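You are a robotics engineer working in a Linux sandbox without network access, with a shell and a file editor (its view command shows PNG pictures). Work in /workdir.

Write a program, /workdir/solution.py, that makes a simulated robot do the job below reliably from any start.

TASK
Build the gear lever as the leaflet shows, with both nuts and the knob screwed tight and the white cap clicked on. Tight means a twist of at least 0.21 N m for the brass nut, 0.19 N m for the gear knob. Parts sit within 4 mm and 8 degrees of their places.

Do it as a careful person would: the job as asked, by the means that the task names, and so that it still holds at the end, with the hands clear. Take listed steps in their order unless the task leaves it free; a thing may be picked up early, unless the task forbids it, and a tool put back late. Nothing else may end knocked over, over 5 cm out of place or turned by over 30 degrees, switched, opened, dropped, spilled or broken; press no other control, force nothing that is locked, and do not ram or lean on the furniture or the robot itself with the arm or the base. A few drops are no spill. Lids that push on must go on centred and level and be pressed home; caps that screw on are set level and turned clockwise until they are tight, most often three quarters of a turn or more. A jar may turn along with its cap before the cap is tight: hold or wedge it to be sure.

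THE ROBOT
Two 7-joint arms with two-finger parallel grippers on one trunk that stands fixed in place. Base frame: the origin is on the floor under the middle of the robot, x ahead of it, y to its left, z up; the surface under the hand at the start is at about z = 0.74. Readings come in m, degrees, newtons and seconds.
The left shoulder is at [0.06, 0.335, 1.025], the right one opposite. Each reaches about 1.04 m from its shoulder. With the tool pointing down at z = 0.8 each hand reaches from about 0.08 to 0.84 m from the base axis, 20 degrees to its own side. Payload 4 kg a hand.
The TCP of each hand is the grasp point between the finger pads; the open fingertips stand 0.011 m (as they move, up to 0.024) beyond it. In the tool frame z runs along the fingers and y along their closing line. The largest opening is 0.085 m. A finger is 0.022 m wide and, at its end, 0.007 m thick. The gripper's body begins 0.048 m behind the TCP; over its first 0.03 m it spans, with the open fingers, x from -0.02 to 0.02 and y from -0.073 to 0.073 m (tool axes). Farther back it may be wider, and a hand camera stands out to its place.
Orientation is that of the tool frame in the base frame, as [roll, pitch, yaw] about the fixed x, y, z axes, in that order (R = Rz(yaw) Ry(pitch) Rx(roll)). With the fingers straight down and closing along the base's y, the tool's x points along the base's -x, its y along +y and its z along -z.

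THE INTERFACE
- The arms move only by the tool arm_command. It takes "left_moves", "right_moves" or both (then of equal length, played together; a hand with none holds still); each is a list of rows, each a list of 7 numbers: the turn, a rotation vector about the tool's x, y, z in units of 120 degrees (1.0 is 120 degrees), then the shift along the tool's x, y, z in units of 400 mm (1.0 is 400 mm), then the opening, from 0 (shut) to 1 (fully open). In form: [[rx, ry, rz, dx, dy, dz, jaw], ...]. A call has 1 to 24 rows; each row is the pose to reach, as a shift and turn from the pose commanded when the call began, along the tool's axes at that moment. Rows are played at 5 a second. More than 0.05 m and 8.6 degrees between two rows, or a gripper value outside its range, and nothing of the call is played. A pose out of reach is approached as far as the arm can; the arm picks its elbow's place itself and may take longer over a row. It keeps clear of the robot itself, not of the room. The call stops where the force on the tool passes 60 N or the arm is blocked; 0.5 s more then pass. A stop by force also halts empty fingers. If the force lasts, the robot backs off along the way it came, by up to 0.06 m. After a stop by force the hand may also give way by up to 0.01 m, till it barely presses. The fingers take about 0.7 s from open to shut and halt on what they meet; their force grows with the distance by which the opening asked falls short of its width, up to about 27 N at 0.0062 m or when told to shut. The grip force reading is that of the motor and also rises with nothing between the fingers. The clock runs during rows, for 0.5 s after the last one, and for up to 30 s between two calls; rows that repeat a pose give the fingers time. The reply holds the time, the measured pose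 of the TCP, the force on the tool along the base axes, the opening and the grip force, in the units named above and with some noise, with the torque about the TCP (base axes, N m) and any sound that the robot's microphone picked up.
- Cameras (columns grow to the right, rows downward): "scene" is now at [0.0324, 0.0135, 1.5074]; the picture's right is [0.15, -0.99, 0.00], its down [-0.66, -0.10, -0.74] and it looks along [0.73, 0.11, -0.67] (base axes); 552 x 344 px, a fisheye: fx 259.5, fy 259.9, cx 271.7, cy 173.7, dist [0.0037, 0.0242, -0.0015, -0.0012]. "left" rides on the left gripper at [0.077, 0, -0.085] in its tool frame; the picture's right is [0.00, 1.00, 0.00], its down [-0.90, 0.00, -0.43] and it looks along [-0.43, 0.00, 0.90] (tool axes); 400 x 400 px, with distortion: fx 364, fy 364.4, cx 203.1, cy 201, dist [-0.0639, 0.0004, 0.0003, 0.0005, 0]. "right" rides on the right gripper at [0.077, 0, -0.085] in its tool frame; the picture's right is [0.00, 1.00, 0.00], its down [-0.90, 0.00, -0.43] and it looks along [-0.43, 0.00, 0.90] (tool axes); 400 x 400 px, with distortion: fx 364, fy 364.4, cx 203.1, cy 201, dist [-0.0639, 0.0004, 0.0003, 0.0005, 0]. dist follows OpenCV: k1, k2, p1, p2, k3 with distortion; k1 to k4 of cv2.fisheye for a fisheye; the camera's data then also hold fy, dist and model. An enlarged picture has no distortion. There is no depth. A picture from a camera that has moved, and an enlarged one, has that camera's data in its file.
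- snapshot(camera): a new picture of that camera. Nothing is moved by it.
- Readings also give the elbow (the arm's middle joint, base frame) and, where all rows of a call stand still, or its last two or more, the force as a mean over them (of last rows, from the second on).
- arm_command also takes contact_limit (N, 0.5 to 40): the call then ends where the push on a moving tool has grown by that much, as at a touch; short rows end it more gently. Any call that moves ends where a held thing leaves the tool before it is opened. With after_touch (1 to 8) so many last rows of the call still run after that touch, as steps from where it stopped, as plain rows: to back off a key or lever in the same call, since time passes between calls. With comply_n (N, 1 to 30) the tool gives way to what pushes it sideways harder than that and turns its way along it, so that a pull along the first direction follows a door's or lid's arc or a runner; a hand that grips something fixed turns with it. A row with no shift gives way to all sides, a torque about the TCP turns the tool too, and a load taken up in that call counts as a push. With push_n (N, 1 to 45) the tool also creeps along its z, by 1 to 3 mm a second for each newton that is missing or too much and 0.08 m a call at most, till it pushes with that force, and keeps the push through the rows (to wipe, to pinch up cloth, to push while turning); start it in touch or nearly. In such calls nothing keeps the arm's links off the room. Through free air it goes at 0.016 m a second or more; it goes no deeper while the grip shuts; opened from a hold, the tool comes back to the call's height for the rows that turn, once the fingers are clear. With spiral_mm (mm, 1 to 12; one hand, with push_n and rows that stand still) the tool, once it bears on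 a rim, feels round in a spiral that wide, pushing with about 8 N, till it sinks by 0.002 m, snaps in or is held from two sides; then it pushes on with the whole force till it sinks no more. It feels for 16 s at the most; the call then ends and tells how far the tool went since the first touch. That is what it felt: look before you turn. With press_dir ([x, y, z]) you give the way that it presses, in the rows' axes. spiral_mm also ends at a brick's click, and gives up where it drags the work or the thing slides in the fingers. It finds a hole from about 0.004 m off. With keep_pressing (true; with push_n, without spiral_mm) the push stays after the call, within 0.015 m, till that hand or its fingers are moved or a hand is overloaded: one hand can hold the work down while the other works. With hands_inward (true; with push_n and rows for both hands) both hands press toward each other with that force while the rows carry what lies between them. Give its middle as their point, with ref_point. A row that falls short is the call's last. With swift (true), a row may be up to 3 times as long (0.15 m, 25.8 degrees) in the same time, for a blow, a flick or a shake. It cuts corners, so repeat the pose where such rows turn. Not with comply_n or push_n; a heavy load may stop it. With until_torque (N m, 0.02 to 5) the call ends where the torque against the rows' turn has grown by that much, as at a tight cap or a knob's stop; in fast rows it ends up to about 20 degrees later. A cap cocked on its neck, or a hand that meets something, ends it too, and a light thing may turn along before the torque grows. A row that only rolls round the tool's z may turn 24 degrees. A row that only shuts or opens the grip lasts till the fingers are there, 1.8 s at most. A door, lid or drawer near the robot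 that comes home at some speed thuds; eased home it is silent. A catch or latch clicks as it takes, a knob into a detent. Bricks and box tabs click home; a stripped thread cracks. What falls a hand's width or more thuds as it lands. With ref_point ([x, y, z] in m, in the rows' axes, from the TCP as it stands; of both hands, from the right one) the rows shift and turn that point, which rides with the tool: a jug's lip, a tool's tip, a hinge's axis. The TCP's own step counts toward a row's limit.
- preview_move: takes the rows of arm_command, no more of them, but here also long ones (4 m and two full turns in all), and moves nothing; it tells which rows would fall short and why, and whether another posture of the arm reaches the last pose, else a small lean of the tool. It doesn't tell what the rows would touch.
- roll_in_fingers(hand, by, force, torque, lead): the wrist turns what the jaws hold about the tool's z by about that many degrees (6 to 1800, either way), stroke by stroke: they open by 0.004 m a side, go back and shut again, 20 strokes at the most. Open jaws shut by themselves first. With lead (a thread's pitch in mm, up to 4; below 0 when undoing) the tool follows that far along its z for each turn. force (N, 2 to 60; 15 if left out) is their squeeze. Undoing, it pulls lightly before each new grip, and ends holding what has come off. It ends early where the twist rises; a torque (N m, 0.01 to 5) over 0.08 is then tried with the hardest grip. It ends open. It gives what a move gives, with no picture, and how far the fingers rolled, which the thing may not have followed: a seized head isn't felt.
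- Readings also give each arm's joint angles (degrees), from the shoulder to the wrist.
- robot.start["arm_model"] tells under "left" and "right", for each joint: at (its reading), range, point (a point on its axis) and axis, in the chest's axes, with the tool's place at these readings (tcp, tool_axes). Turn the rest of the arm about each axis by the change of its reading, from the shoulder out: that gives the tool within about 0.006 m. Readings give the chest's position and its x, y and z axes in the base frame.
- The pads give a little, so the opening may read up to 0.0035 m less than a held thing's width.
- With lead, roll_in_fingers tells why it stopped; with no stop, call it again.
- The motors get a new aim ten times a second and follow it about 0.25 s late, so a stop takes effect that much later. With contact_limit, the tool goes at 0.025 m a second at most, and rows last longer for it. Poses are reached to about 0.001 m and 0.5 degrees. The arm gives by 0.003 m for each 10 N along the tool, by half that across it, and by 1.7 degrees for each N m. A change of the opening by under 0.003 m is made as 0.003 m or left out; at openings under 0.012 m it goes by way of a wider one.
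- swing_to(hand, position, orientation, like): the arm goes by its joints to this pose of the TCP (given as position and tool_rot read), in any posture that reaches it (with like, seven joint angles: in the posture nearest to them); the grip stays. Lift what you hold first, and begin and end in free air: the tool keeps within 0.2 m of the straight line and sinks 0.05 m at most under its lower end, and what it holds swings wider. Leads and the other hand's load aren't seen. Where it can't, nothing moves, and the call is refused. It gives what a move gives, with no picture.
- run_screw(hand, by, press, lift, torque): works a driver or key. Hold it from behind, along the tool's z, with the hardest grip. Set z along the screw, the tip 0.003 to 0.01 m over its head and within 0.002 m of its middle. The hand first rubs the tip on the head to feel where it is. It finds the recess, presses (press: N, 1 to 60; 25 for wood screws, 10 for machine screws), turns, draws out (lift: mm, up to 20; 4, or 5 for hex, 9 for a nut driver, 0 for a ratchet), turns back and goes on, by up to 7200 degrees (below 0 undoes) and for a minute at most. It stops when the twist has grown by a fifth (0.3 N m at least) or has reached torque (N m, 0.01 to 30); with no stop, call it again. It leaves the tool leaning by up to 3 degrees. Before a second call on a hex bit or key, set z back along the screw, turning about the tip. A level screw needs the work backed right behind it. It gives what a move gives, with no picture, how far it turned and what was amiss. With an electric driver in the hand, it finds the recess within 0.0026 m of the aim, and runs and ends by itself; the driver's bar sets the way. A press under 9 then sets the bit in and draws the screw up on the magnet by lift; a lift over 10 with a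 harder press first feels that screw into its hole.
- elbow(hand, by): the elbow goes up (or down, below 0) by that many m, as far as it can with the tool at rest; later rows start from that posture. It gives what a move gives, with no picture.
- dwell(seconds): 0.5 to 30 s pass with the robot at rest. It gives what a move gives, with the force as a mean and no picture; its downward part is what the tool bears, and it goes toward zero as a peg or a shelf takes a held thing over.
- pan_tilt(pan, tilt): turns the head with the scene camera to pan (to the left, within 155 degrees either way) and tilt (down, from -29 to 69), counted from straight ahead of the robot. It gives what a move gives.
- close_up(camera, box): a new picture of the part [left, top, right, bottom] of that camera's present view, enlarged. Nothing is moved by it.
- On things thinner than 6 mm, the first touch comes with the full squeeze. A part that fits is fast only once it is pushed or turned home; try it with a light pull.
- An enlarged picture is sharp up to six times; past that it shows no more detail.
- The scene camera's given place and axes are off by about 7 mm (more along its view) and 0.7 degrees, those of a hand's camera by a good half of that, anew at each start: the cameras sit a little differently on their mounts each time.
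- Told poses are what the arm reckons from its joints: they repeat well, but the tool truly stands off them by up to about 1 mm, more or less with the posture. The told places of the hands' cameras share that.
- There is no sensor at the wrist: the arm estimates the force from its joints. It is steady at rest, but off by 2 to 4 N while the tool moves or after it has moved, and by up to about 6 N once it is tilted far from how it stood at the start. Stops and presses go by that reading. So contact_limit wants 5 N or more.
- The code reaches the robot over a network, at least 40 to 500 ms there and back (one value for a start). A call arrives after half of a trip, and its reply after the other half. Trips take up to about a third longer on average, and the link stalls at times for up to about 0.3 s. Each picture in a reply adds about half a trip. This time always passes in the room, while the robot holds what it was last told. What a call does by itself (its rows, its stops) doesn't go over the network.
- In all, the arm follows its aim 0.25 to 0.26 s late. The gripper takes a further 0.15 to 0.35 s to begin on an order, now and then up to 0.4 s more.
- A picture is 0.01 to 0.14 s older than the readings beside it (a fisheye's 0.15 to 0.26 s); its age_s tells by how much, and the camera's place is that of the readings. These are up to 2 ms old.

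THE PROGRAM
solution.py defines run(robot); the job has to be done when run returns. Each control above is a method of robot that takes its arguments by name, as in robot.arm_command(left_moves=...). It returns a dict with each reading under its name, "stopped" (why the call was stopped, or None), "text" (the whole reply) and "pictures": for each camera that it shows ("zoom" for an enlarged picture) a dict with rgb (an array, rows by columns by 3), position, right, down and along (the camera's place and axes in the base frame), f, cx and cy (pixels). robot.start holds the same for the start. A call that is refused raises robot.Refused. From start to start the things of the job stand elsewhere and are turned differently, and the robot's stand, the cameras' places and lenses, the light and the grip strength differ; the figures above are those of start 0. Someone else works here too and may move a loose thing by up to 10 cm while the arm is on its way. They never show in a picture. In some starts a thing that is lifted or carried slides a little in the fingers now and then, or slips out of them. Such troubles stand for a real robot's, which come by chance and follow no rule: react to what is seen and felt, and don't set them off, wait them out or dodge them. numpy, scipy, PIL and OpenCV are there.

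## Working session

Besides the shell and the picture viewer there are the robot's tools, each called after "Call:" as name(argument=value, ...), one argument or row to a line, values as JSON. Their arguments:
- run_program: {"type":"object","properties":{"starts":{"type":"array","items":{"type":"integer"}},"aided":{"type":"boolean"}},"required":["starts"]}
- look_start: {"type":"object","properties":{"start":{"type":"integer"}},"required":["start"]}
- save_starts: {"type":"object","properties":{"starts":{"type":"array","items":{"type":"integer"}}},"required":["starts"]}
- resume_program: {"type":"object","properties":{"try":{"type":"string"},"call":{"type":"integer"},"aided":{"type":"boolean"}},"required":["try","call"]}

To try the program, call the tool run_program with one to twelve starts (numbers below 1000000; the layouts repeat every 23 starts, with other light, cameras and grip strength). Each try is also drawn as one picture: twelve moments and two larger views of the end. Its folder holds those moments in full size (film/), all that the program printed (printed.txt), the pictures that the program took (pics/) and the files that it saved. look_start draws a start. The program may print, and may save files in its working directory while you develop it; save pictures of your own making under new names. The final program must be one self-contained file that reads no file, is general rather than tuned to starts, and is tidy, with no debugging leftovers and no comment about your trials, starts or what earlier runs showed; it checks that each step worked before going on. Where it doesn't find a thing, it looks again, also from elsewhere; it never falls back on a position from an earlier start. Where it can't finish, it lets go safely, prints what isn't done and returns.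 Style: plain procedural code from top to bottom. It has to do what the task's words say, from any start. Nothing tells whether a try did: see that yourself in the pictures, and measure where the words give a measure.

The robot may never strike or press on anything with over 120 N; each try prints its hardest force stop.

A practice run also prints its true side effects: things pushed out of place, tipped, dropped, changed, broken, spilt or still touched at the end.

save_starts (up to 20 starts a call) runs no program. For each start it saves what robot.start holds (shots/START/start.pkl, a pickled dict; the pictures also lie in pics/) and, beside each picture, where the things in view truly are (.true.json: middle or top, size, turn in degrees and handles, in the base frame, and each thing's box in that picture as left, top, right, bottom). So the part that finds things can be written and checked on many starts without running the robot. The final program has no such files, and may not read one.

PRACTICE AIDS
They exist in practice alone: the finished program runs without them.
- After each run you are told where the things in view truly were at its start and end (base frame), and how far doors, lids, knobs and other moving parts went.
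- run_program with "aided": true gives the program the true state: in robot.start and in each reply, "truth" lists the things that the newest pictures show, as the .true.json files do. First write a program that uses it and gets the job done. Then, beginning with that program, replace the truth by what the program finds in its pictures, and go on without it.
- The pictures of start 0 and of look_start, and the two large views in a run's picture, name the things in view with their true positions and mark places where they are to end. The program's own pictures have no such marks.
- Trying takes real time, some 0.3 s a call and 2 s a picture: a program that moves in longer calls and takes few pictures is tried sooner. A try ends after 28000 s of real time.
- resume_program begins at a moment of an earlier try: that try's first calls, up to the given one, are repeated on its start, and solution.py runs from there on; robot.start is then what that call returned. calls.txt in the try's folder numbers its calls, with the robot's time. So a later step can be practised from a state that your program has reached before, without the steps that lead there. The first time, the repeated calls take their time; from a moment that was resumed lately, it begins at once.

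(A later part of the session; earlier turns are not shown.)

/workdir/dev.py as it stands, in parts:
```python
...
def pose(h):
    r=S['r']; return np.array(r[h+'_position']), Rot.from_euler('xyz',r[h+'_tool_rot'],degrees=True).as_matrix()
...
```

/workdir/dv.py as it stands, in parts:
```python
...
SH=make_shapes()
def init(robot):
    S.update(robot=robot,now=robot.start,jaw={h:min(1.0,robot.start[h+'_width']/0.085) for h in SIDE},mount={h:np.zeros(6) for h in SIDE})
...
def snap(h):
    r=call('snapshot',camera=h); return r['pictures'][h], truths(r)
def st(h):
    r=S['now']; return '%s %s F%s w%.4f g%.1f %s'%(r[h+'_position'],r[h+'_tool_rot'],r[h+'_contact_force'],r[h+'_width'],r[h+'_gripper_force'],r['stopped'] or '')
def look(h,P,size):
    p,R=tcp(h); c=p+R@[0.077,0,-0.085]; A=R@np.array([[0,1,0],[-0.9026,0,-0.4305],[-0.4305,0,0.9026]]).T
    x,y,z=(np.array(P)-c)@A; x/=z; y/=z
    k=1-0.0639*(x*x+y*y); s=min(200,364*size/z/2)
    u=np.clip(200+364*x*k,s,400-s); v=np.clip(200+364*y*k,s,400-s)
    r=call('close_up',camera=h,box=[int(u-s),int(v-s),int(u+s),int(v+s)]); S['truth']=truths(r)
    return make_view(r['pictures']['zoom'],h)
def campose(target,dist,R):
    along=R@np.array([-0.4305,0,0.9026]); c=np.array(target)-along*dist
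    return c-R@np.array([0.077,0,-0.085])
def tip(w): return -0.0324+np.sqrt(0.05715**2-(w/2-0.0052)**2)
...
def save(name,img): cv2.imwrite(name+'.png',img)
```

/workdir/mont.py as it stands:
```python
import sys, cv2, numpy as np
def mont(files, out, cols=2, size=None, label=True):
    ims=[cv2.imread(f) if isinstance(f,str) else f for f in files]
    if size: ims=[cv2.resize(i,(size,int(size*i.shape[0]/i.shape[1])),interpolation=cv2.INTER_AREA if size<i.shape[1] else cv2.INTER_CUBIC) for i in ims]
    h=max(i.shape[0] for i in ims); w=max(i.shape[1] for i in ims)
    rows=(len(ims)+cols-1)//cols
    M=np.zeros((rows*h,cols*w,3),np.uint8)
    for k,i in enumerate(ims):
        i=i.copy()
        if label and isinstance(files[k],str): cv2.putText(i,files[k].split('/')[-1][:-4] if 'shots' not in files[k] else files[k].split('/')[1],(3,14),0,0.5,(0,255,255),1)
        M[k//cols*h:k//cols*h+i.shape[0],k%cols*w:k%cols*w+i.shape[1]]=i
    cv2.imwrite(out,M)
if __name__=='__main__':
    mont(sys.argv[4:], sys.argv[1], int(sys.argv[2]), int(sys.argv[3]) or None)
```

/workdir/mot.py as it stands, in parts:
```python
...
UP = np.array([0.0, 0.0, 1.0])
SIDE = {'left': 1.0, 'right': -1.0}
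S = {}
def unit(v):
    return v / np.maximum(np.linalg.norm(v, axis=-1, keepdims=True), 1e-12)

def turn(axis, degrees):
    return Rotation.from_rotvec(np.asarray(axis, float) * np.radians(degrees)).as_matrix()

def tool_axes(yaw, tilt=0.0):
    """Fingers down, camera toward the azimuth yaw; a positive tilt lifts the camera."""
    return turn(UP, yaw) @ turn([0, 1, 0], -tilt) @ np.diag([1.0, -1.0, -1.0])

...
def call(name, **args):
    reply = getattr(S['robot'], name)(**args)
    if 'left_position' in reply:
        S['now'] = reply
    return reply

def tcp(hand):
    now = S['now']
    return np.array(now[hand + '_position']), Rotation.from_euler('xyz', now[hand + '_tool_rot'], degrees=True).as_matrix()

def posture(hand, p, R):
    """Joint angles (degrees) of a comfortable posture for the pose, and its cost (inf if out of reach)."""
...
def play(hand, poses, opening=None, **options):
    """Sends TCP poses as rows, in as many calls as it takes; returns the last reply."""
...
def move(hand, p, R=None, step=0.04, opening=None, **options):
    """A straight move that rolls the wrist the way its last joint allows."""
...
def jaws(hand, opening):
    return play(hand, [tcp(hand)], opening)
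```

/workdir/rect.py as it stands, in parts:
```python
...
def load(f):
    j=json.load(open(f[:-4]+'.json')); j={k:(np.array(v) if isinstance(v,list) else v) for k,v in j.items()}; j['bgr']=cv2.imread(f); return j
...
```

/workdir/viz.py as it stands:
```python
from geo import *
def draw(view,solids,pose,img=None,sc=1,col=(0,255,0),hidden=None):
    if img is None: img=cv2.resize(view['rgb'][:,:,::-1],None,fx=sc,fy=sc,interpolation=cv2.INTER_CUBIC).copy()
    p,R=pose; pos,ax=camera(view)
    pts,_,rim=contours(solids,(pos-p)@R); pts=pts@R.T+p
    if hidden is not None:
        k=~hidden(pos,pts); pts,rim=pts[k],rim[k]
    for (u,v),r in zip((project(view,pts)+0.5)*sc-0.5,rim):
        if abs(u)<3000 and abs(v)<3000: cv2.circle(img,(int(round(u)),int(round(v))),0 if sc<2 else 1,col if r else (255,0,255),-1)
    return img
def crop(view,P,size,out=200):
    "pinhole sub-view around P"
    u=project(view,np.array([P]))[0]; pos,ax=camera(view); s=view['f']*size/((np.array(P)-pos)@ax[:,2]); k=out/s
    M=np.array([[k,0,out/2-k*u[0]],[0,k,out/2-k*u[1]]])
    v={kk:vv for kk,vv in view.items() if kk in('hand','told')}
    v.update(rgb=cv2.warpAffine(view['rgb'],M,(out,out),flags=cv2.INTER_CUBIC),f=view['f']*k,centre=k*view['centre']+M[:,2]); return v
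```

```bash
cd /workdir/runs/009_start5 && tail -22 calls.txt | cut -c1-200; ls pics | tail -8;  python3 ../../mont.py /tmp/m.png 3 500 h_*.png $(ls pics/*zoom.png | tail -4)
```

```text
125 264.4 s arm_command
126 265.8 s arm_command
127 267.8 s arm_command
128 269.5 s arm_command
129 271.3 s arm_command
130 273.2 s arm_command
131 274.4 s arm_command
132 276.1 s arm_command
133 278.8 s arm_command
134 281.8 s arm_command
135 283.7 s arm_command
136 285.1 s arm_command
137 286.9 s arm_command
138 289.4 s arm_command
139 289.6 s close_up
140 291.9 s arm_command
141 293.8 s arm_command
142 295.6 s arm_command
143 309.9 s roll_in_fingers
144 310.8 s arm_command
145 312.8 s arm_command
146 313.0 s close_up
145_zoom.json
145_zoom.png
153_zoom.json
153_zoom.png
172_zoom.json
172_zoom.png
180_zoom.json
180_zoom.png
```

View /tmp/m.png

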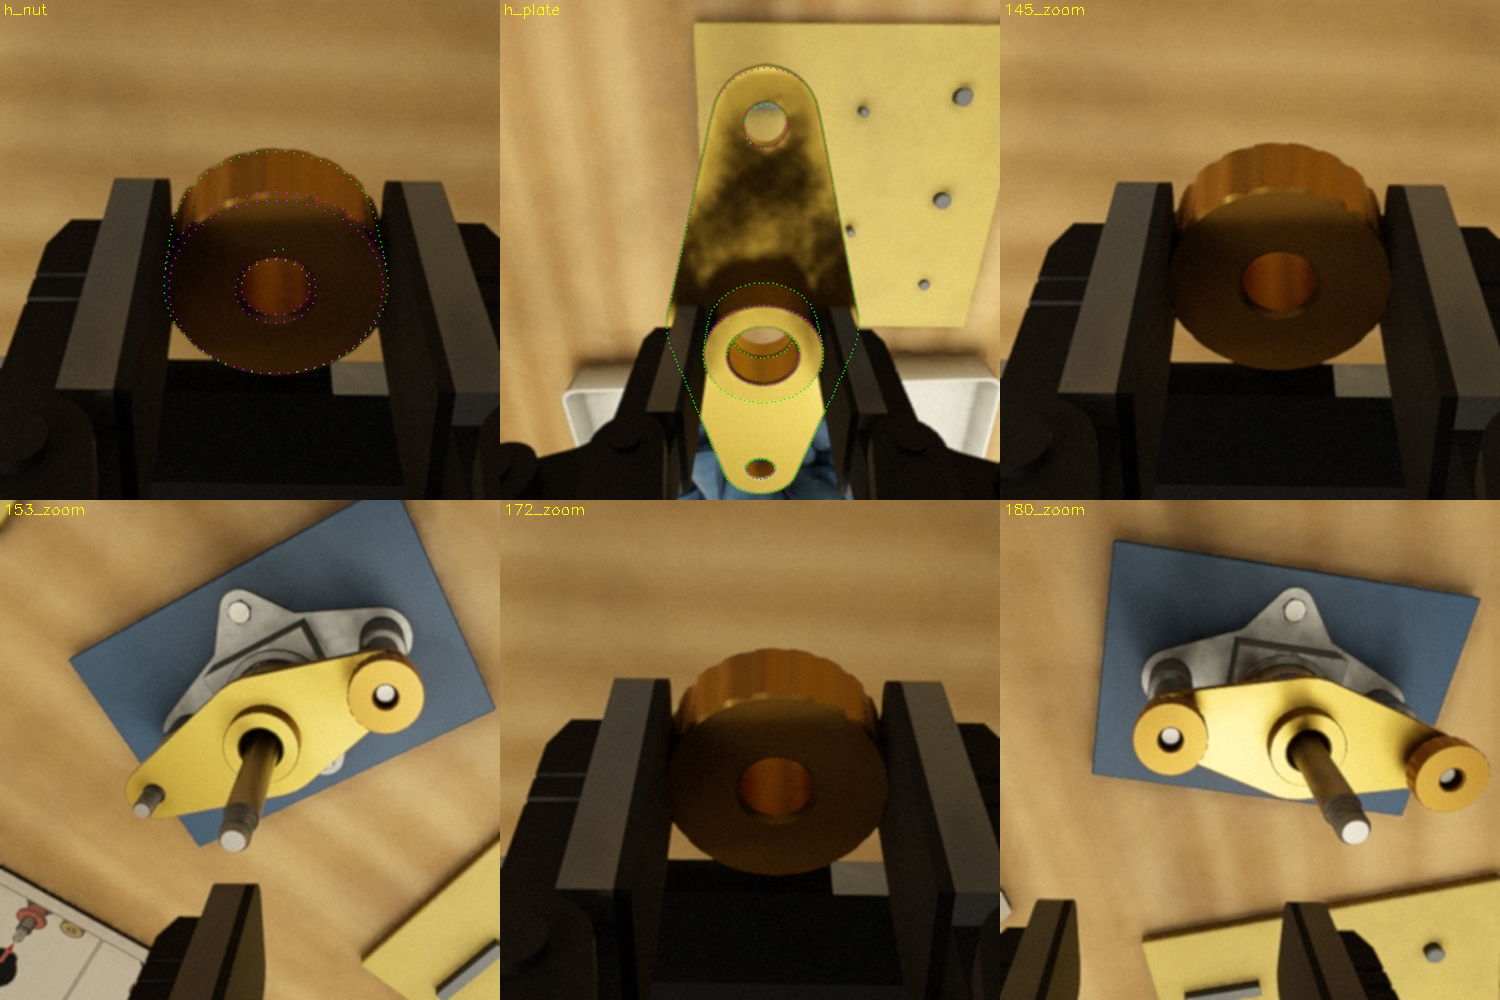

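```bash
cd /workdir && cat > solution.py <<'E'
import sys
sys.path.insert(0,'/workdir')
from dv import *
def tr(name): return [(t['centre'],t['yaw'],t['tilt']) for t in S['truth'].get(name,[])]
def run(robot):
    init(robot); H,S['mount'],T=pickle.load(open('/workdir/state2.pkl','rb')); h='left'; S['jaw'][h]=0
    hy=np.degrees(np.arctan2(H[1][1,0],H[1][0,0]))
    p,R=tcp(h); p=p.copy()
    def roll(a,b,step,**o):
        n=int(np.ceil(abs(b-a)/step)); return play(h,[(p,tool_axes(hy+y)) for y in np.linspace(a,b,n+1)[1:]],**o)
    y=0
    for k in range(14):
        r=roll(y,-48,12,until_torque=0.3); print(k,r['time_s'],st(h)[:150],r['left_torque'])
        y=np.degrees(np.arctan2(*tcp(h)[1][1::-1,0]))-hy
        look(h,p-[0,0,0.02],0.07); print('   ',[t for t in tr('nut') if t[0][0]>0.66])
        if r['stopped']: print(r['text']); break
        jaws(h,0.036); roll(y,48,24); p[2]-=0.0005; y=48; jaws(h,0)
E
```

```text
(no output)
```

Call:
resume_program(
  try="009_start5",
  call=142,
  aided=true,
)

```text
start 5: the program crashed; ended at 299 s after 4 calls; force stops 0; side effects: none; picture: runs/010_start5/film.png
truly, at the start (base frame, m): lever housing middle [0.634, 0.072, 0.792], turned -24.0 degrees; gear lever middle [0.718, 0.414, 0.826], turned -93.0 degrees; cream ball seat middle [0.566, 0.267, 0.759], turned -93.0 degrees; blue ball seat middle [0.638, 0.442, 0.759], turned -75.0 degrees; rubber cushion middle [0.573, 0.417, 0.754], turned -93.0 degrees; cover plate middle [0.708, 0.297, 0.766], turned -93.0 degrees; cover spacer middle [0.601, 0.36, 0.768], turned 49.0 degrees; cover spacer middle [0.645, 0.377, 0.768], turned -77.0 degrees; lever boot middle [0.64, -0.158, 0.766], turned -134.0 degrees; reverse collar middle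 [0.706, -0.212, 0.758], turned -7.0 degrees; brass nut middle [0.597, -0.086, 0.757], turned 61.0 degrees; gear knob middle [0.744, -0.103, 0.77], turned 42.0 degrees; first yellow parts board middle [0.64, 0.338, 0.755], turned -93.0 degrees; folded work t-shirt middle [0.687, -0.494, 0.769], turned -89.0 degrees; folded work t-shirt middle [0.704, -0.489, 0.749], turned -91.0 degrees
truly, at the end (base frame, m): lever housing middle [0.634, 0.072, 0.792], turned -24.0 degrees; gear lever middle [0.635, 0.073, 0.832], turned -24.0 degrees; cream ball seat middle [0.635, 0.072, 0.787], turned -119.0 degrees; blue ball seat middle [0.635, 0.072, 0.804], turned -100.0 degrees; rubber cushion middle [0.635, 0.073, 0.817], turned -112.0 degrees; cover plate middle [0.634, 0.072, 0.83], turned -23.0 degrees; cover spacer middle [0.684, 0.051, 0.803], turned -158.0 degrees; lever boot middle [0.64, -0.158, 0.766], turned -134.0 degrees; reverse collar middle [0.706, -0.212, 0.758], turned -7.0 degrees; brass nut middle [0.585, 0.094, 0.843], turned -7.0 degrees; brass nut middle [0.684, 0.05, 0.842], turned -11.0 degrees; gear knob middle [0.744, -0.103, 0.77], turned 42.0 degrees; gear lever leaflet middle [0.928, -0.036, 0.873], turned -88.0 degrees; second yellow parts board middle [0.652, -0.194, 0.751], turned -94.0 degrees; first yellow parts board middle [0.64, 0.338, 0.755], turned -93.0 degrees; folded work t-shirt middle [0.687, -0.494, 0.769], turned -89.0 degrees
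0 297.1 [0.6842, 0.0492, 0.8637] [-180.0, 0.2, -71.9] F[-2.5, 1.2, 2.0] w0.0279 g36.0  [-0.28, -0.06, 0.07]
    [([0.684, 0.05, 0.842], -11.0, 0)]
Traceback (most recent call last):
  File "solution.py", line 17, in run
    jaws(h,0.036); roll(y,48,24); p[2]-=0.0005; y=48; jaws(h,0)
                   ~~~~^^^^^^^^^
  File "solution.py", line 10, in roll
    n=int(np.ceil(abs(b-a)/step)); return play(h,[(p,tool_axes(hy+y)) for y in np.linspace(a,b,n+1)[1:]],**o)
                                          ~~~~^^^^^^^^^^^^^^^^^^^^^^^^^^^^^^^^^^^^^^^^^^^^^^^^^^^^^^^^^^^^^^^
  File "/workdir/mot.py", line 75, in play
    reply = call('arm_command', **{hand + '_moves': np.array(rows).tolist()}, **options)
  File "/workdir/mot.py", line 25, in call
    reply = getattr(S['robot'], name)(**args)
Refused: row 1 steps farther than a row can; nothing moved
```

```bash
cd /workdir && cat > solution.py <<'E'
import sys
sys.path.insert(0,'/workdir')
from dv import *
def tr(name): return [(t['centre'],t['yaw'],t['tilt']) for t in S['truth'].get(name,[])]
def run(robot):
    init(robot); H,S['mount'],T=pickle.load(open('/workdir/state2.pkl','rb')); h='left'; S['jaw'][h]=0
    hy=np.degrees(np.arctan2(H[1][1,0],H[1][0,0]))
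    p,R=tcp(h); p=p.copy()
    def roll(by,step,dz=0,**o):
        n=int(np.ceil(abs(by)/step)); return call('arm_command',left_moves=[[0,0,by*t/120,0,0,dz*t/0.4,S['jaw'][h]] for t in np.arange(1,n+1)/n],**o)
    by=48
    for k in range(14):
        r=roll(by,12,until_torque=0.3); print(k,r['time_s'],st(h)[:150],r['left_torque'])
        y=np.degrees(np.arctan2(*tcp(h)[1][1::-1,0]))-hy
        look(h,p-[0,0,0.02],0.07); print('   ',[t for t in tr('nut') if t[0][0]>0.66])
        if r['stopped']: print(r['text']); break
        jaws(h,0.036); roll(y-48,20); move(h,p-[0,0,0.0005*k],tool_axes(hy+48)); by=96; jaws(h,0)
E
```

```text
(no output)
```

Call:
resume_program(
  try="009_start5",
  call=142,
  aided=true,
)

```text
start 5: the program ran to its end; ended at 343 s after 32 calls; force stops 0; side effects: shifter nut1 is still touched; picture: runs/011_start5/film.png
truly, at the start (base frame, m): lever housing middle [0.634, 0.072, 0.792], turned -24.0 degrees; gear lever middle [0.718, 0.414, 0.826], turned -93.0 degrees; cream ball seat middle [0.566, 0.267, 0.759], turned -93.0 degrees; blue ball seat middle [0.638, 0.442, 0.759], turned -75.0 degrees; rubber cushion middle [0.573, 0.417, 0.754], turned -93.0 degrees; cover plate middle [0.708, 0.297, 0.766], turned -93.0 degrees; cover spacer middle [0.601, 0.36, 0.768], turned 49.0 degrees; cover spacer middle [0.645, 0.377, 0.768], turned -77.0 degrees; lever boot middle [0.64, -0.158, 0.766], turned -134.0 degrees; reverse collar middle [0.706, -0.212, 0.758], turned -7.0 degrees; brass nut middle [0.597, -0.086, 0.757], turned 61.0 degrees; gear knob middle [0.744, -0.103, 0.77], turned 42.0 degrees; first yellow parts board middle [0.64, 0.338, 0.755], turned -93.0 degrees; folded work t-shirt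 middle [0.687, -0.494, 0.769], turned -89.0 degrees; folded work t-shirt middle [0.704, -0.489, 0.749], turned -91.0 degrees
truly, at the end (base frame, m): lever housing middle [0.634, 0.072, 0.792], turned -24.0 degrees; gear lever middle [0.635, 0.073, 0.832], turned -24.0 degrees; cream ball seat middle [0.635, 0.072, 0.787], turned -119.0 degrees; blue ball seat middle [0.635, 0.072, 0.804], turned -100.0 degrees; cover plate middle [0.635, 0.072, 0.83], turned -23.0 degrees; cover spacer middle [0.684, 0.051, 0.803], turned -158.0 degrees; lever boot middle [0.64, -0.158, 0.766], turned -134.0 degrees; reverse collar middle [0.706, -0.212, 0.758], turned -7.0 degrees; brass nut middle [0.585, 0.094, 0.843], turned -7.0 degrees; brass nut middle [0.684, 0.05, 0.841], turned -131.0 degrees; gear knob middle [0.744, -0.103, 0.77], turned 42.0 degrees; gear lever leaflet middle [0.928, -0.036, 0.873], turned -88.0 degrees; second yellow parts board middle [0.652, -0.194, 0.751], turned -94.0 degrees; first yellow parts board middle [0.64, 0.338, 0.755], turned -93.0 degrees; folded work t-shirt middle [0.687, -0.494, 0.769], turned -89.0 degrees; folded work t-shirt middle [0.704, -0.489, 0.749], turned -91.0 degrees
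0 297.1 [0.6842, 0.0492, 0.8637] [-180.0, 0.2, -72.2] F[-2.9, 1.5, 2.3] w0.0279 g36.0  [-0.3, -0.08, 0.04]
    [([0.684, 0.05, 0.842], -11.0, 0)]
1 305.3 [0.684, 0.0494, 0.8637] [-179.9, 0.2, -72.2] F[-1.9, 2.2, -1.0] w0.0275 g35.6  [-0.25, 0.31, 0.19]
    [([0.684, 0.05, 0.842], -107.0, 0)]
2 315.3 [0.684, 0.0493, 0.8626] [179.8, 0.1, -72.2] F[-2.2, -1.2, -0.5] w0.0279 g36.1  [-0.13, 0.13, 0.25]
    [([0.684, 0.05, 0.842], 156.0, 0)]
3 323.7 [0.6842, 0.0492, 0.8625] [-179.9, -0.1, -72.5] F[0.7, -0.9, -1.9] w0.0279 g35.7  [-0.37, 0.16, 0.0]
    [([0.684, 0.05, 0.841], 60.0, 0)]
4 332.6 [0.684, 0.0498, 0.8625] [180.0, 0.3, -72.0] F[-2.5, 2.2, -0.5] w0.0275 g35.6  [-0.17, 0.17, 0.06]
    [([0.684, 0.05, 0.841], -35.0, 0)]
5 342.6 [0.6841, 0.0494, 0.8607] [-179.8, 0.0, -72.1] F[-0.3, 0.5, -0.9] w0.0279 g35.7 stopped in row 8 (left hand): the torque grew by the amount asked; the  [-0.19, 0.03, 0.26]
    [([0.684, 0.05, 0.841], -131.0, 0)]
time_s: 342.6
left_position: [0.6841, 0.0494, 0.8607]
left_tool_rot: [-179.8, 0.0, -72.1]
left_contact_force: [-0.3, 0.5, -0.9]
left_torque: [-0.19, 0.03, 0.26]
left_width: 0.0279
left_gripper_force: 35.7
left_joint angles: [29.1, 62.6, 18.1, 37.0, -16.1, 81.8, 53.8]
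left_elbow: [0.39, 0.153, 1.2158]
right_position: [0.5014, -0.3593, 1.0203]
right_tool_rot: [179.8, -0.1, 0.1]
right_contact_force: [0.0, -0.7, 0.3]
right_torque: [0.14, -0.12, 0.18]
right_width: 0.0428
right_gripper_force: 0.1
right_joint angles: [3.9, 19.5, 10.9, 87.7, -3.6, 73.0, 7.5]
right_elbow: [0.201, -0.326, 1.4211]
left joints allow a turn about the tool's z of: [130.0, -240.0]
chest position: [0.0001, -0.0, 1.025]
chest axes: [[1.0, 0.0, 0.0], [0.0, 1.0, 0.0], [0.0, 0.0, 1.0]]
head pan, tilt: [-9.1, 53.1]
stopped in row 8 (left hand): the torque grew by the amount asked; the commanded pose is now the measured one
```

```bash
cd /workdir && cat > solution.py <<'E'
import sys
sys.path.insert(0,'/workdir')
from dv import *
def tr(name): return [(t['centre'][2],t['yaw'],t['tilt']) for t in S['truth'].get(name,[]) if t['centre'][0]>0.66]
def run(robot):
    init(robot); H,S['mount'],T=pickle.load(open('/workdir/state2.pkl','rb')); h='left'; S['jaw'][h]=0
    hy=np.degrees(np.arctan2(H[1][1,0],H[1][0,0]))
    p,R=tcp(h); p=p.copy()
    def roll(by,step,dz=0,**o):
        n=int(np.ceil(abs(by)/step)); return call('arm_command',left_moves=[[0,0,by*t/120,0,0,dz*t/0.4,S['jaw'][h]] for t in np.arange(1,n+1)/n],**o)
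    by=48; stops=0
    for k in range(30):
        r=roll(by,16,until_torque=0.7 if stops<2 else 3); t1=r['left_torque'][2]; s=r['stopped']; f1=r['left_contact_force'][2]
        t2=call('dwell',seconds=0.5)['left_torque'][2]
        y=np.degrees(np.arctan2(*tcp(h)[1][1::-1,0]))-hy
        r2=jaws(h,0.036) if 0 else call('arm_command',left_moves=[[0,0,0,0,0,0,0.036/0.085]]); S['jaw'][h]=0.036/0.085; t3=r2['left_torque'][2]
        look(h,p-[0,0,0.02],0.07); print(k,'y%.0f'%y,t1,t2,t3,f1,r2['left_contact_force'][2],tr('nut'),(s or '')[:18],[l for l in r['text'].split('\n') if 'sound' in l or 'hear' in l])
        stops+=bool(s) or t2-t3<-0.3 or t2-t3>0.3
        if stops>4: break
        roll(y-48,20); move(h,p-[0,0,min(0.007,0.0003*k)],tool_axes(hy+48)); by=96; jaws(h,0)
E
```

```text
(no output)
```

Call:
resume_program(
  try="009_start5",
  call=142,
  aided=true,
)

```text
start 5: the program ran to its end; ended at 581 s after 210 calls; force stops 0; side effects: shifter nut1 is still touched; picture: runs/012_start5/film.png
truly, at the start (base frame, m): lever housing middle [0.634, 0.072, 0.792], turned -24.0 degrees; gear lever middle [0.718, 0.414, 0.826], turned -93.0 degrees; cream ball seat middle [0.566, 0.267, 0.759], turned -93.0 degrees; blue ball seat middle [0.638, 0.442, 0.759], turned -75.0 degrees; rubber cushion middle [0.573, 0.417, 0.754], turned -93.0 degrees; cover plate middle [0.708, 0.297, 0.766], turned -93.0 degrees; cover spacer middle [0.601, 0.36, 0.768], turned 49.0 degrees; cover spacer middle [0.645, 0.377, 0.768], turned -77.0 degrees; lever boot middle [0.64, -0.158, 0.766], turned -134.0 degrees; reverse collar middle [0.706, -0.212, 0.758], turned -7.0 degrees; brass nut middle [0.597, -0.086, 0.757], turned 61.0 degrees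; gear knob middle [0.744, -0.103, 0.77], turned 42.0 degrees; first yellow parts board middle [0.64, 0.338, 0.755], turned -93.0 degrees; folded work t-shirt middle [0.687, -0.494, 0.769], turned -89.0 degrees; folded work t-shirt middle [0.704, -0.489, 0.749], turned -91.0 degrees
truly, at the end (base frame, m): lever housing middle [0.635, 0.072, 0.792], turned -24.0 degrees; gear lever middle [0.635, 0.072, 0.832], turned -24.0 degrees; cream ball seat middle [0.635, 0.072, 0.787], turned -119.0 degrees; blue ball seat middle [0.635, 0.072, 0.804], turned -100.0 degrees; cover plate middle [0.635, 0.072, 0.83], turned -24.0 degrees; cover spacer middle [0.684, 0.051, 0.803], turned -158.0 degrees; lever boot middle [0.64, -0.158, 0.766], turned -134.0 degrees; reverse collar middle [0.706, -0.212, 0.758], turned -7.0 degrees; brass nut middle [0.585, 0.094, 0.843], turned -7.0 degrees; brass nut middle [0.684, 0.05, 0.835], turned 11.0 degrees; gear knob middle [0.744, -0.103, 0.77], turned 42.0 degrees; gear lever leaflet middle [0.928, -0.036, 0.873], turned -88.0 degrees; second yellow parts board middle [0.652, -0.194, 0.751], turned -94.0 degrees; first yellow parts board middle [0.64, 0.338, 0.755], turned -93.0 degrees; folded work t-shirt middle [0.687, -0.494, 0.769], turned -89.0 degrees; folded work t-shirt middle [0.704, -0.489, 0.749], turned -91.0 degrees
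0 y-48 0.07 0.05 0.07 1.3 1.1 [(0.842, -11.0, 0)]  []
1 y-49 0.0 -0.01 -0.01 0.8 -0.4 [(0.842, -108.0, 0)]  []
2 y-48 -0.11 -0.1 -0.03 -0.9 -0.8 [(0.842, 156.0, 0)]  []
3 y-49 0.03 0.02 0.15 0.9 0.2 [(0.841, 59.0, 0)]  []
4 y-49 0.16 0.17 0.11 0.3 0.2 [(0.841, -37.0, 0)]  []
5 y-48 0.12 0.13 0.04 -0.4 -1.3 [(0.841, -134.0, 0)]  []
6 y-49 0.2 0.2 0.16 1.2 0.3 [(0.84, 130.0, 0)]  []
7 y-48 0.15 0.13 0.0 0.7 -0.4 [(0.84, 34.0, 0)]  []
8 y-48 0.0 0.02 0.01 0.0 -1.4 [(0.84, -63.0, 0)]  []
9 y-49 0.11 0.08 0.07 -0.8 -1.2 [(0.839, -159.0, 0)]  []
10 y-48 0.07 0.12 0.0 -1.2 -1.6 [(0.839, 105.0, 0)]  []
11 y-49 0.01 0.02 -0.01 0.2 -1.0 [(0.839, 9.0, 0)]  []
12 y-49 0.1 0.1 0.11 -0.7 0.0 [(0.838, -88.0, 0)]  []
13 y-48 0.14 0.15 0.16 -0.4 -0.8 [(0.838, 176.0, 0)]  []
14 y-49 -0.06 -0.05 -0.06 -2.0 -1.9 [(0.838, 79.0, 0)]  []
15 y-49 0.06 0.06 0.14 -0.3 -1.6 [(0.837, -17.0, 0)]  []
16 y-48 0.06 0.05 0.04 -1.3 -1.0 [(0.837, -113.0, 0)]  []
17 y-48 -0.06 -0.05 -0.01 0.2 -0.7 [(0.837, 150.0, 0)]  []
18 y-48 0.0 0.0 0.06 -0.1 -0.4 [(0.836, 54.0, 0)]  []
19 y-49 -0.1 -0.11 -0.05 -0.9 -0.8 [(0.836, -43.0, 0)]  []
20 y-48 0.09 0.06 0.08 0.5 -0.4 [(0.836, -139.0, 0)]  []
21 y-48 -0.11 -0.13 -0.01 0.4 -0.3 [(0.835, 125.0, 0)]  []
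22 y-48 0.28 0.21 0.1 -0.1 -1.6 [(0.835, 29.0, 0)]  []
23 y-48 0.34 0.18 -0.02 0.0 -0.1 [(0.835, 15.0, 0)]  []
24 y-48 0.49 0.42 0.09 -0.8 -0.5 [(0.835, 14.0, 0)]  []
25 y-48 0.36 0.24 0.12 -0.4 -1.0 [(0.835, 13.0, 0)]  []
26 y-48 0.47 0.39 0.12 -0.6 -0.1 [(0.835, 12.0, 0)]  []
27 y-48 0.46 0.3 0.24 -0.7 -0.5 [(0.835, 12.0, 0)]  []
28 y-48 0.3 0.26 0.1 0.6 0.1 [(0.835, 11.0, 0)]  []
29 y-48 0.35 0.24 0.03 -0.5 -0.8 [(0.835, 11.0, 0)]  []
```

```bash
cd /workdir
tail -3 runs/012_start5/calls.txt
cat > solution.py <<'E'
import sys
sys.path.insert(0,'/workdir')
from dv import *
def tr(name): return [(t['centre'],t['yaw'],t['tilt'],t['foot_top_z']) for t in S['truth'].get(name,[])]
def foot(t): return [*t['centre'][:2],t['foot_top_z'][0]]
def pick(h,name,p,yaw,w,tipz,toolyaw,grip=0,lift=1.0,fitit=True):
    R=tool_axes(toolyaw); g=np.array(p)+[0,0,tipz+tip(w)]
    move(h,[g[0],g[1],0.98],R,opening=w+0.02); move(h,g+[0,0,0.05],R)
    move(h,g,R,step=0.02); jaws(h,grip); print(name,'grip',st(h)); P,Q=tcp(h)
    rel=(Q.T@(np.array(p)-P),Q.T@turn(UP,yaw))
    move(h,[g[0],g[1],lift],R,step=0.03)
    if not fitit: return rel
    P,Q=tcp(h); pose=(P+Q@rel[0],Q@rel[1]); c=pose[0]+pose[1][:,2]*0.012
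    v=look(h,c,0.08)
    pose2,sc=fit(SH[name],pose,[v],(2,0.3,0.3,1,1,5),frame=Q)
    print(' inhand',(Q.T@(pose2[0]-pose[0])*1000).round(2),Rotation.from_matrix(pose2[1]@pose[1].T).as_rotvec(degrees=True).round(1),round(sc,2))
    save('h_'+name.replace(' ',''),draw(v,SH[name],pose2,sc=1))
    return (Q.T@(pose2[0]-P)+[0.0008,0,0],Q.T@pose2[1])
def run(robot):
    init(robot); H,S['mount'],T=pickle.load(open('/workdir/state2.pkl','rb')); h='left'
    hy=np.degrees(np.arctan2(H[1][1,0],H[1][0,0]))
    def put(name,rel,target,toolyaw,above,down,w,**o):
        R=tool_axes(toolyaw); g=target-R@rel[0]
        move(h,[g[0],g[1],tcp(h)[0][2]],R); move(h,g+[0,0,above],R); print(' above',st(h))
        move(h,g+[0,0,down],R,step=0.005,contact_limit=10); print(' down %.1f'%((tcp(h)[0][2]-g[2])*1000),st(h)[:110])
        return g
    def leave(name,w):
        r=jaws(h,w+0.012)
        p,R=tcp(h); move(h,[p[0],p[1],1.02],R,step=0.03); v=look(h,H[0]+[0,0,0.1],0.2); print(' truth',tr(name))
    def rest(hh): move(hh,[0.5,0.36*SIDE[hh],1.02],tool_axes(0))
    def bring(name,t,w,tipz,grip=0):
        rest('left'); rel=pick('right',name,foot(t),0,w,tipz,0,grip=grip,lift=0.9,fitit=False); R=tool_axes(0); p=np.array([0.5,-0.02,0.74]); g=p-R@rel[0]
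        move('right',g+[0,0,0.1],R); move('right',g+[0,0,0.001],R,step=0.02); jaws('right',w+0.015); move('right',g+[0,0,0.15],R); rest('right'); return p
    leave('nut',0.028)
    g=H[0]+H[1]@[-0.054,0,0.0953+0.0055+tip(0.028)]; R=tool_axes(hy+48); move(h,g+[0,0,0.15],R,opening=0.036); move(h,g,R,step=0.02)
    t0=S['now']['time_s']; o=0.036/0.085
    for k in range(13):
        rows=[[0,0,0,0,0,0,0]]+[[0,0,a/120,0,0,0,0] for a in (24,48,72,96)]+[[0,0,0.8,0,0,0,0],[0,0,0.8,0,0,0,o]]+[[0,0,a/120,0,0,0,o] for a in (72,48,24,0,0)]
        r=call('arm_command',left_moves=rows*2); assert not r['stopped'],r['stopped']
        if k%3==0: look(h,g-[0,0,0.02],0.07); print(k,r['time_s']-t0,[t[:2] for t in tr('nut') if t[0][0]<0.6])
        move(h,g-[0,0,min(0.007,0.00067*(k+1))],R)
    leave('nut',0.028)
    for name,w,tipz,z,grip in (('boot',0.0426,0.012,0.088,0.039),('collar',0.034,0.006,0.12,0),('spring',0.017,0.006,0.136,0)):
        p=bring(name,T[name][0],w,tipz,grip); rel=pick(h,name,p,0,w,tipz,0,grip)
        put(name,rel,H[0]+[0,0,z],hy,0.175-z,-0.003,w); leave(name,w)
    p=bring('knob',T['knob'][0],0.043,0.012); rel=pick(h,'knob',p,0,0.043,0.012,0)
    put('knob',rel,H[0]+[0,0,0.15],hy+120,0.025,-0.003,0.043); look(h,H[0]+[0,0,0.17],0.08); print(tr('knob'))
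E
```

```text
350 578.3 s arm_command
351 579.4 s arm_command
352 580.6 s arm_command
```

Call:
resume_program(
  try="012_start5",
  call=352,
  aided=true,
)

```text
start 5: the program ran to its end; ended at 892 s after 129 calls; force stops 0; side effects: shifter knob is still touched; picture: runs/013_start5/film.png
truly, at the start (base frame, m): lever housing middle [0.634, 0.072, 0.792], turned -24.0 degrees; gear lever middle [0.718, 0.414, 0.826], turned -93.0 degrees; cream ball seat middle [0.566, 0.267, 0.759], turned -93.0 degrees; blue ball seat middle [0.638, 0.442, 0.759], turned -75.0 degrees; rubber cushion middle [0.573, 0.417, 0.754], turned -93.0 degrees; cover plate middle [0.708, 0.297, 0.766], turned -93.0 degrees; cover spacer middle [0.601, 0.36, 0.768], turned 49.0 degrees; cover spacer middle [0.645, 0.377, 0.768], turned -77.0 degrees; lever boot middle [0.64, -0.158, 0.766], turned -134.0 degrees; reverse collar middle [0.706, -0.212, 0.758], turned -7.0 degrees; brass nut middle [0.597, -0.086, 0.757], turned 61.0 degrees; gear knob middle [0.744, -0.103, 0.77], turned 42.0 degrees; first yellow parts board middle [0.64, 0.338, 0.755], turned -93.0 degrees; folded work t-shirt middle [0.687, -0.494, 0.769], turned -89.0 degrees; folded work t-shirt middle [0.704, -0.489, 0.749], turned -91.0 degrees
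truly, at the end (base frame, m): lever housing middle [0.634, 0.072, 0.792], turned -24.0 degrees; gear lever middle [0.634, 0.072, 0.832], turned -24.0 degrees; cover plate middle [0.635, 0.072, 0.83], turned -24.0 degrees; cover spacer middle [0.684, 0.051, 0.803], turned -158.0 degrees; lever boot middle [0.634, 0.072, 0.844], turned -157.0 degrees; reverse collar middle [0.635, 0.072, 0.868], turned -31.0 degrees; collar spring middle [0.635, 0.071, 0.885], turned 138.0 degrees; brass nut middle [0.585, 0.094, 0.835], turned -31.0 degrees; brass nut middle [0.684, 0.05, 0.835], turned 10.0 degrees; gear knob middle [0.635, 0.071, 0.924], turned 138.0 degrees; gear lever leaflet middle [0.928, -0.036, 0.873], turned -88.0 degrees; second yellow parts board middle [0.652, -0.194, 0.751], turned -94.0 degrees; first yellow parts board middle [0.64, 0.338, 0.755], turned -93.0 degrees; folded work t-shirt middle [0.687, -0.494, 0.769], turned -89.0 degrees; folded work t-shirt middle [0.704, -0.489, 0.749], turned -91.0 degrees
 truth [([0.585, 0.094, 0.843], -7.0, 0, [0.835, 0.85]), ([0.684, 0.05, 0.835], 11.0, 0, [0.827, 0.842])]
0 9.0 [([0.585, 0.094, 0.842], 160.0)]
3 38.90000000000009 [([0.585, 0.094, 0.84], -57.0)]
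6 68.70000000000005 [([0.585, 0.094, 0.838], 86.0)]
9 98.70000000000005 [([0.585, 0.094, 0.836], -130.0)]
12 128.5 [([0.585, 0.094, 0.835], -31.0)]
 truth [([0.585, 0.094, 0.835], -31.0, 0, [0.827, 0.842]), ([0.684, 0.05, 0.835], 10.0, 0, [0.827, 0.842])]
boot grip [0.6401, -0.1577, 0.7849] [-179.6, 0.2, -0.4] F[0.1, -1.2, 0.8] w0.0401 g3.0 
boot grip [0.499, -0.0205, 0.7749] [179.9, 0.1, 0.2] F[-0.6, -0.2, 1.4] w0.0490 g0.1 stopped in row 1 (left hand): the held thing left the tool; the commanded pose is now the measured one
 inhand [0.49 0.38 0.09] [1.2 0.8 0.1] 0.36
 above [0.6313, 0.0725, 0.9502] [180.0, 0.2, -24.1] F[-0.1, -0.1, 0.3] w0.0401 g2.9 
 down -1.7 [0.6328, 0.0734, 0.8613] [-179.9, 0.2, -23.7] F[2.1, 1.1, 0.7] w0.0415 g5.2 stopped in row 20 (left hand): the
 truth [([0.634, 0.072, 0.844], -157.0, 0, [0.828, 0.86])]
collar grip [0.7062, -0.2114, 0.7803] [-180.0, 0.1, 0.1] F[-0.5, 0.1, -0.5] w0.0337 g35.5 
collar grip [0.5, -0.02, 0.77] [180.0, 0.2, -0.2] F[0.9, 0.8, -0.3] w0.0337 g35.5 
 inhand [-0.69  0.27 -0.19] [0.3 1.4 0. ] 0.58
 above [0.6337, 0.0717, 0.9444] [-179.8, 0.1, -24.0] F[0.5, -0.2, -0.6] w0.0337 g35.6 
 down -0.2 [0.634, 0.0722, 0.8896] [179.7, -0.1, -24.0] F[0.3, 0.5, 3.2] w0.0337 g35.8 
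 truth [([0.634, 0.072, 0.868], -31.0, 0, [0.86, 0.876])]
spring grip [0.5765, -0.1366, 0.7806] [-179.9, -0.1, 0.0] F[-0.5, -1.1, 1.7] w0.0167 g35.7 
spring grip [0.5002, -0.0203, 0.7713] [179.9, 0.0, -0.1] F[-0.9, -0.9, -0.3] w0.0167 g35.6 
 inhand [-0.41  0.26 -0.01] [0.1 0.2 0. ] 0.39
 above [0.6331, 0.0721, 0.9468] [-180.0, 0.0, -24.0] F[-0.1, -0.4, -0.4] w0.0167 g35.0 
 down -0.6 [0.6345, 0.0718, 0.9067] [-179.9, 0.0, -24.0] F[0.3, 0.3, 4.4] w0.0167 g36.0 
 truth [([0.635, 0.071, 0.885], 138.0, 0, [0.876, 0.894])]
knob grip [0.7439, -0.1037, 0.7853] [-179.9, 0.2, 0.0] F[0.4, -1.7, -0.1] w0.0428 g35.4 
knob grip [0.5, -0.021, 0.7753] [179.6, 0.0, 0.1] F[-0.4, 0.0, 0.7] w0.0428 g35.2 
 inhand [-0.62  0.34 -0.23] [ 1.  -0.4 -0.1] 0.46
 above [0.6346, 0.072, 0.9495] [179.8, -0.1, 96.3] F[0.3, 1.2, -1.6] w0.0428 g35.9 
 down 13.9 [0.6346, 0.0714, 0.939] [179.8, -0.1, 96.3] F[-0.8, 0.4, -0.4] w0.0428 g35.5 stopped in row 5 (left hand): the
[([0.635, 0.071, 0.924], 138.0, 0, [0.904, 0.944])]
```

```bash
cd /workdir && tail -2 runs/013_start5/calls.txt
python3 - <<'E'
s=open('/workdir/solution.py').read()
i=s.index("    leave('nut',0.028)\n    g=H")
s=s[:i]+'''    S['jaw'][h]=0; g,R=tcp(h); o=0.051/0.085; t0=S['now']['time_s']
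    def roll(by,step,jaw,**o):
        n=int(np.ceil(abs(by)/step)); return call('arm_command',left_moves=[[0,0,by*t/120,0,0,0,jaw] for t in np.arange(1,n+1)/n],**o)
    slips=0
    for k in range(22):
        r=roll(200,20,0); t1=r['left_torque'][2]; f1=r['left_contact_force']
        r2=call('arm_command',left_moves=[[0,0,0,0,0,0,o]]); S['jaw'][h]=o
        look(h,H[0]+[0,0,0.18],0.08); t=S['truth']['knob'][0]
        print(k,round(r['time_s']-t0),t1,r2['left_torque'][2],f1,r2['left_contact_force'][2],t['foot_top_z'],t['yaw'],t['tilt'],r['stopped'])
        if k and abs((t['yaw']-last+180)%360-180)<30: slips+=1
        last=t['yaw']
        if slips>2: break
        roll(-200,24,o); move(h,g+[0,0,t['foot_top_z'][0]-0.904],R); jaws(h,0)
    leave('knob',0.043)
    p=bring('cap',T['cap'][0],0.03,0.003) if T['cap'][0]['tilt']==0 else None
    print(T['cap'])
'''
open('/workdir/solution.py','w').write(s)
E
```

```text
480 891.4 s arm_command
481 891.5 s close_up
```

Call:
resume_program(
  try="013_start5",
  call=481,
  aided=true,
)

```text
start 5: the program ran to its end; ended at 1053 s after 84 calls; force stops 0; side effects: none; picture: runs/014_start5/film.png
truly, at the start (base frame, m): lever housing middle [0.634, 0.072, 0.792], turned -24.0 degrees; gear lever middle [0.718, 0.414, 0.826], turned -93.0 degrees; cream ball seat middle [0.566, 0.267, 0.759], turned -93.0 degrees; blue ball seat middle [0.638, 0.442, 0.759], turned -75.0 degrees; rubber cushion middle [0.573, 0.417, 0.754], turned -93.0 degrees; cover plate middle [0.708, 0.297, 0.766], turned -93.0 degrees; cover spacer middle [0.601, 0.36, 0.768], turned 49.0 degrees; cover spacer middle [0.645, 0.377, 0.768], turned -77.0 degrees; lever boot middle [0.64, -0.158, 0.766], turned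 -134.0 degrees; reverse collar middle [0.706, -0.212, 0.758], turned -7.0 degrees; brass nut middle [0.597, -0.086, 0.757], turned 61.0 degrees; gear knob middle [0.744, -0.103, 0.77], turned 42.0 degrees; first yellow parts board middle [0.64, 0.338, 0.755], turned -93.0 degrees; folded work t-shirt middle [0.687, -0.494, 0.769], turned -89.0 degrees; folded work t-shirt middle [0.704, -0.489, 0.749], turned -91.0 degrees
truly, at the end (base frame, m): lever housing middle [0.634, 0.072, 0.792], turned -26.0 degrees; cream ball seat middle [0.634, 0.072, 0.787], turned -120.0 degrees; blue ball seat middle [0.634, 0.072, 0.804], turned -101.0 degrees; cover plate middle [0.635, 0.073, 0.83], turned -26.0 degrees; cover spacer middle [0.683, 0.049, 0.803], turned -161.0 degrees; lever boot middle [0.635, 0.072, 0.844], turned -160.0 degrees; reverse collar middle [0.635, 0.073, 0.868], turned -36.0 degrees; brass nut middle [0.586, 0.096, 0.835], turned -33.0 degrees; brass nut middle [0.683, 0.049, 0.835], turned 8.0 degrees; gear knob middle [0.634, 0.072, 0.915], turned 133.0 degrees; folded work t-shirt middle [0.687, -0.494, 0.769], turned -89.0 degrees; folded work t-shirt middle [0.704, -0.489, 0.749], turned -91.0 degrees; second yellow parts board middle [0.652, -0.194, 0.751], turned -94.0 degrees; gear lever leaflet middle [0.928, -0.036, 0.873], turned -88.0 degrees; first yellow parts board middle [0.64, 0.338, 0.755], turned -93.0 degrees
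0 4 -0.08 -0.13 [-1.1, 0.8, -4.6] -2.9 [0.903, 0.943] -62.0 0 None
1 16 0.1 0.06 [-0.9, 2.3, -2.7] 0.3 [0.902, 0.942] 98.0 1 None
2 29 0.06 0.04 [-4.0, -0.5, 0.9] -1.3 [0.901, 0.941] -102.0 0 None
3 40 0.01 -0.04 [-0.3, -0.1, -0.2] -0.2 [0.9, 0.941] 58.0 0 None
4 52 0.06 0.04 [-0.8, 0.5, -0.4] -0.3 [0.899, 0.94] -142.0 0 None
5 64 0.09 0.12 [-2.2, 0.8, 0.3] -1.2 [0.899, 0.939] 19.0 0 None
6 75 0.12 0.12 [0.5, 2.0, -0.5] -0.4 [0.898, 0.938] 179.0 1 None
7 86 0.06 -0.08 [-1.6, -1.1, -1.0] -1.5 [0.897, 0.937] -21.0 0 None
8 98 0.06 0.08 [-2.2, 0.9, 0.1] 0.5 [0.896, 0.936] 139.0 0 None
9 110 0.1 0.07 [1.9, 1.0, -2.0] -0.5 [0.895, 0.935] -60.0 0 None
10 123 0.92 0.0 [-0.9, 1.4, -1.0] -1.2 [0.895, 0.935] 135.0 0 None
11 134 0.84 0.13 [-1.7, 0.2, -1.3] -1.4 [0.895, 0.935] 135.0 0 None
12 146 0.78 -0.01 [0.4, 0.1, -1.2] -1.6 [0.895, 0.935] 134.0 0 None
13 157 0.95 0.05 [-1.3, -1.6, -1.9] -2.0 [0.895, 0.935] 133.0 0 None
 truth [([0.634, 0.072, 0.915], 133.0, 0, [0.895, 0.935])]
[{'name': 'gate cap', 'centre': [0.769, -0.248, 0.753], 'size': [0.03, 0.03, 0.011], 'yaw': -82.0, 'tilt': 37, 'foot_top_z': [0.738, 0.769]}]
```

```bash
cd /workdir && tail -1 runs/014_start5/calls.txt
python3 - <<'E'
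s=open('/workdir/solution.py').read()
i=s.index("    S['jaw'][h]=0; g,R=tcp(h)")
s=s[:i]+'''    rest('left'); t=T['cap'][0]; c=np.array(t['centre']); V=[]
    for yaw,lean in ((10,45),(-90,20),(100,20)):
        R=tool_axes(10,lean)@turn(UP,yaw-10); move('right',campose(c,0.24,R),R); V.append(look('right',c,0.08))
    best=[]
    for az in range(0,360,45):
        R=turn(UP,az)@turn([0,1,0],37); best.append(fit(SH['cap'],(c-R[:,2]*0.0055,R),V,(8,8,8,20,20,1),frame=R,mount=None,reaches=(4,3,2,2,1.5,1,1,.6,.6)))
    (p,R),sc=max(best,key=lambda b:b[1]); print(p,R[:,2],sc); save('cap',np.hstack([draw(v,SH['cap'],(p,R)) for v in V]))
    a=R[:,2]; y=unit(np.cross(UP,a)); G=np.c_[np.cross(y,-a),y,-a]
    if G[0,0]<0: G=G*[-1,-1,1]
    print(posture('right',c,G))
    g=c+a*(tip(0.03)-0.002); move('right',g+a*0.06,G,opening=0.046); move('right',g,G,step=0.01,contact_limit=12); jaws('right',0); print(st('right'))
    move('right',g+[0,0,0.12]); R=tool_axes(0); g=np.array([0.5,-0.02,0.74+0.0035+tip(0.03)])
    move('right',g+[0,0,0.1],R); move('right',g,R,step=0.02); jaws('right',0.045); move('right',g+[0,0,0.15],R); rest('right')
    move(h,[0.5,-0.02,0.95],R); _,T2=snap(h); print(T2['cap'])
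    rel=pick(h,'cap',foot(T2['cap'][0]),0,0.03,0.003,0)
    g=put('cap',rel,H[0]+[0,0,0.189],hy,0.015,-0.002,0.03)
    for f in (5,10,15,20,25,30):
        r=call('arm_command',left_moves=[[0,0,0,0,0,0,0]]*5,push_n=f); look(h,H[0]+[0,0,0.19],0.06)
        print(f,'%.1f'%((tcp(h)[0][2]-g[2])*1000),r['left_contact_force'],tr('cap'),r['text'].split('head pan')[1][20:], [k for k in r if 'left' not in k and 'right' not in k])
    leave('cap',0.03)
'''
open('/workdir/solution.py','w').write(s)
E
```

```text
565 1053.1 s close_up
```

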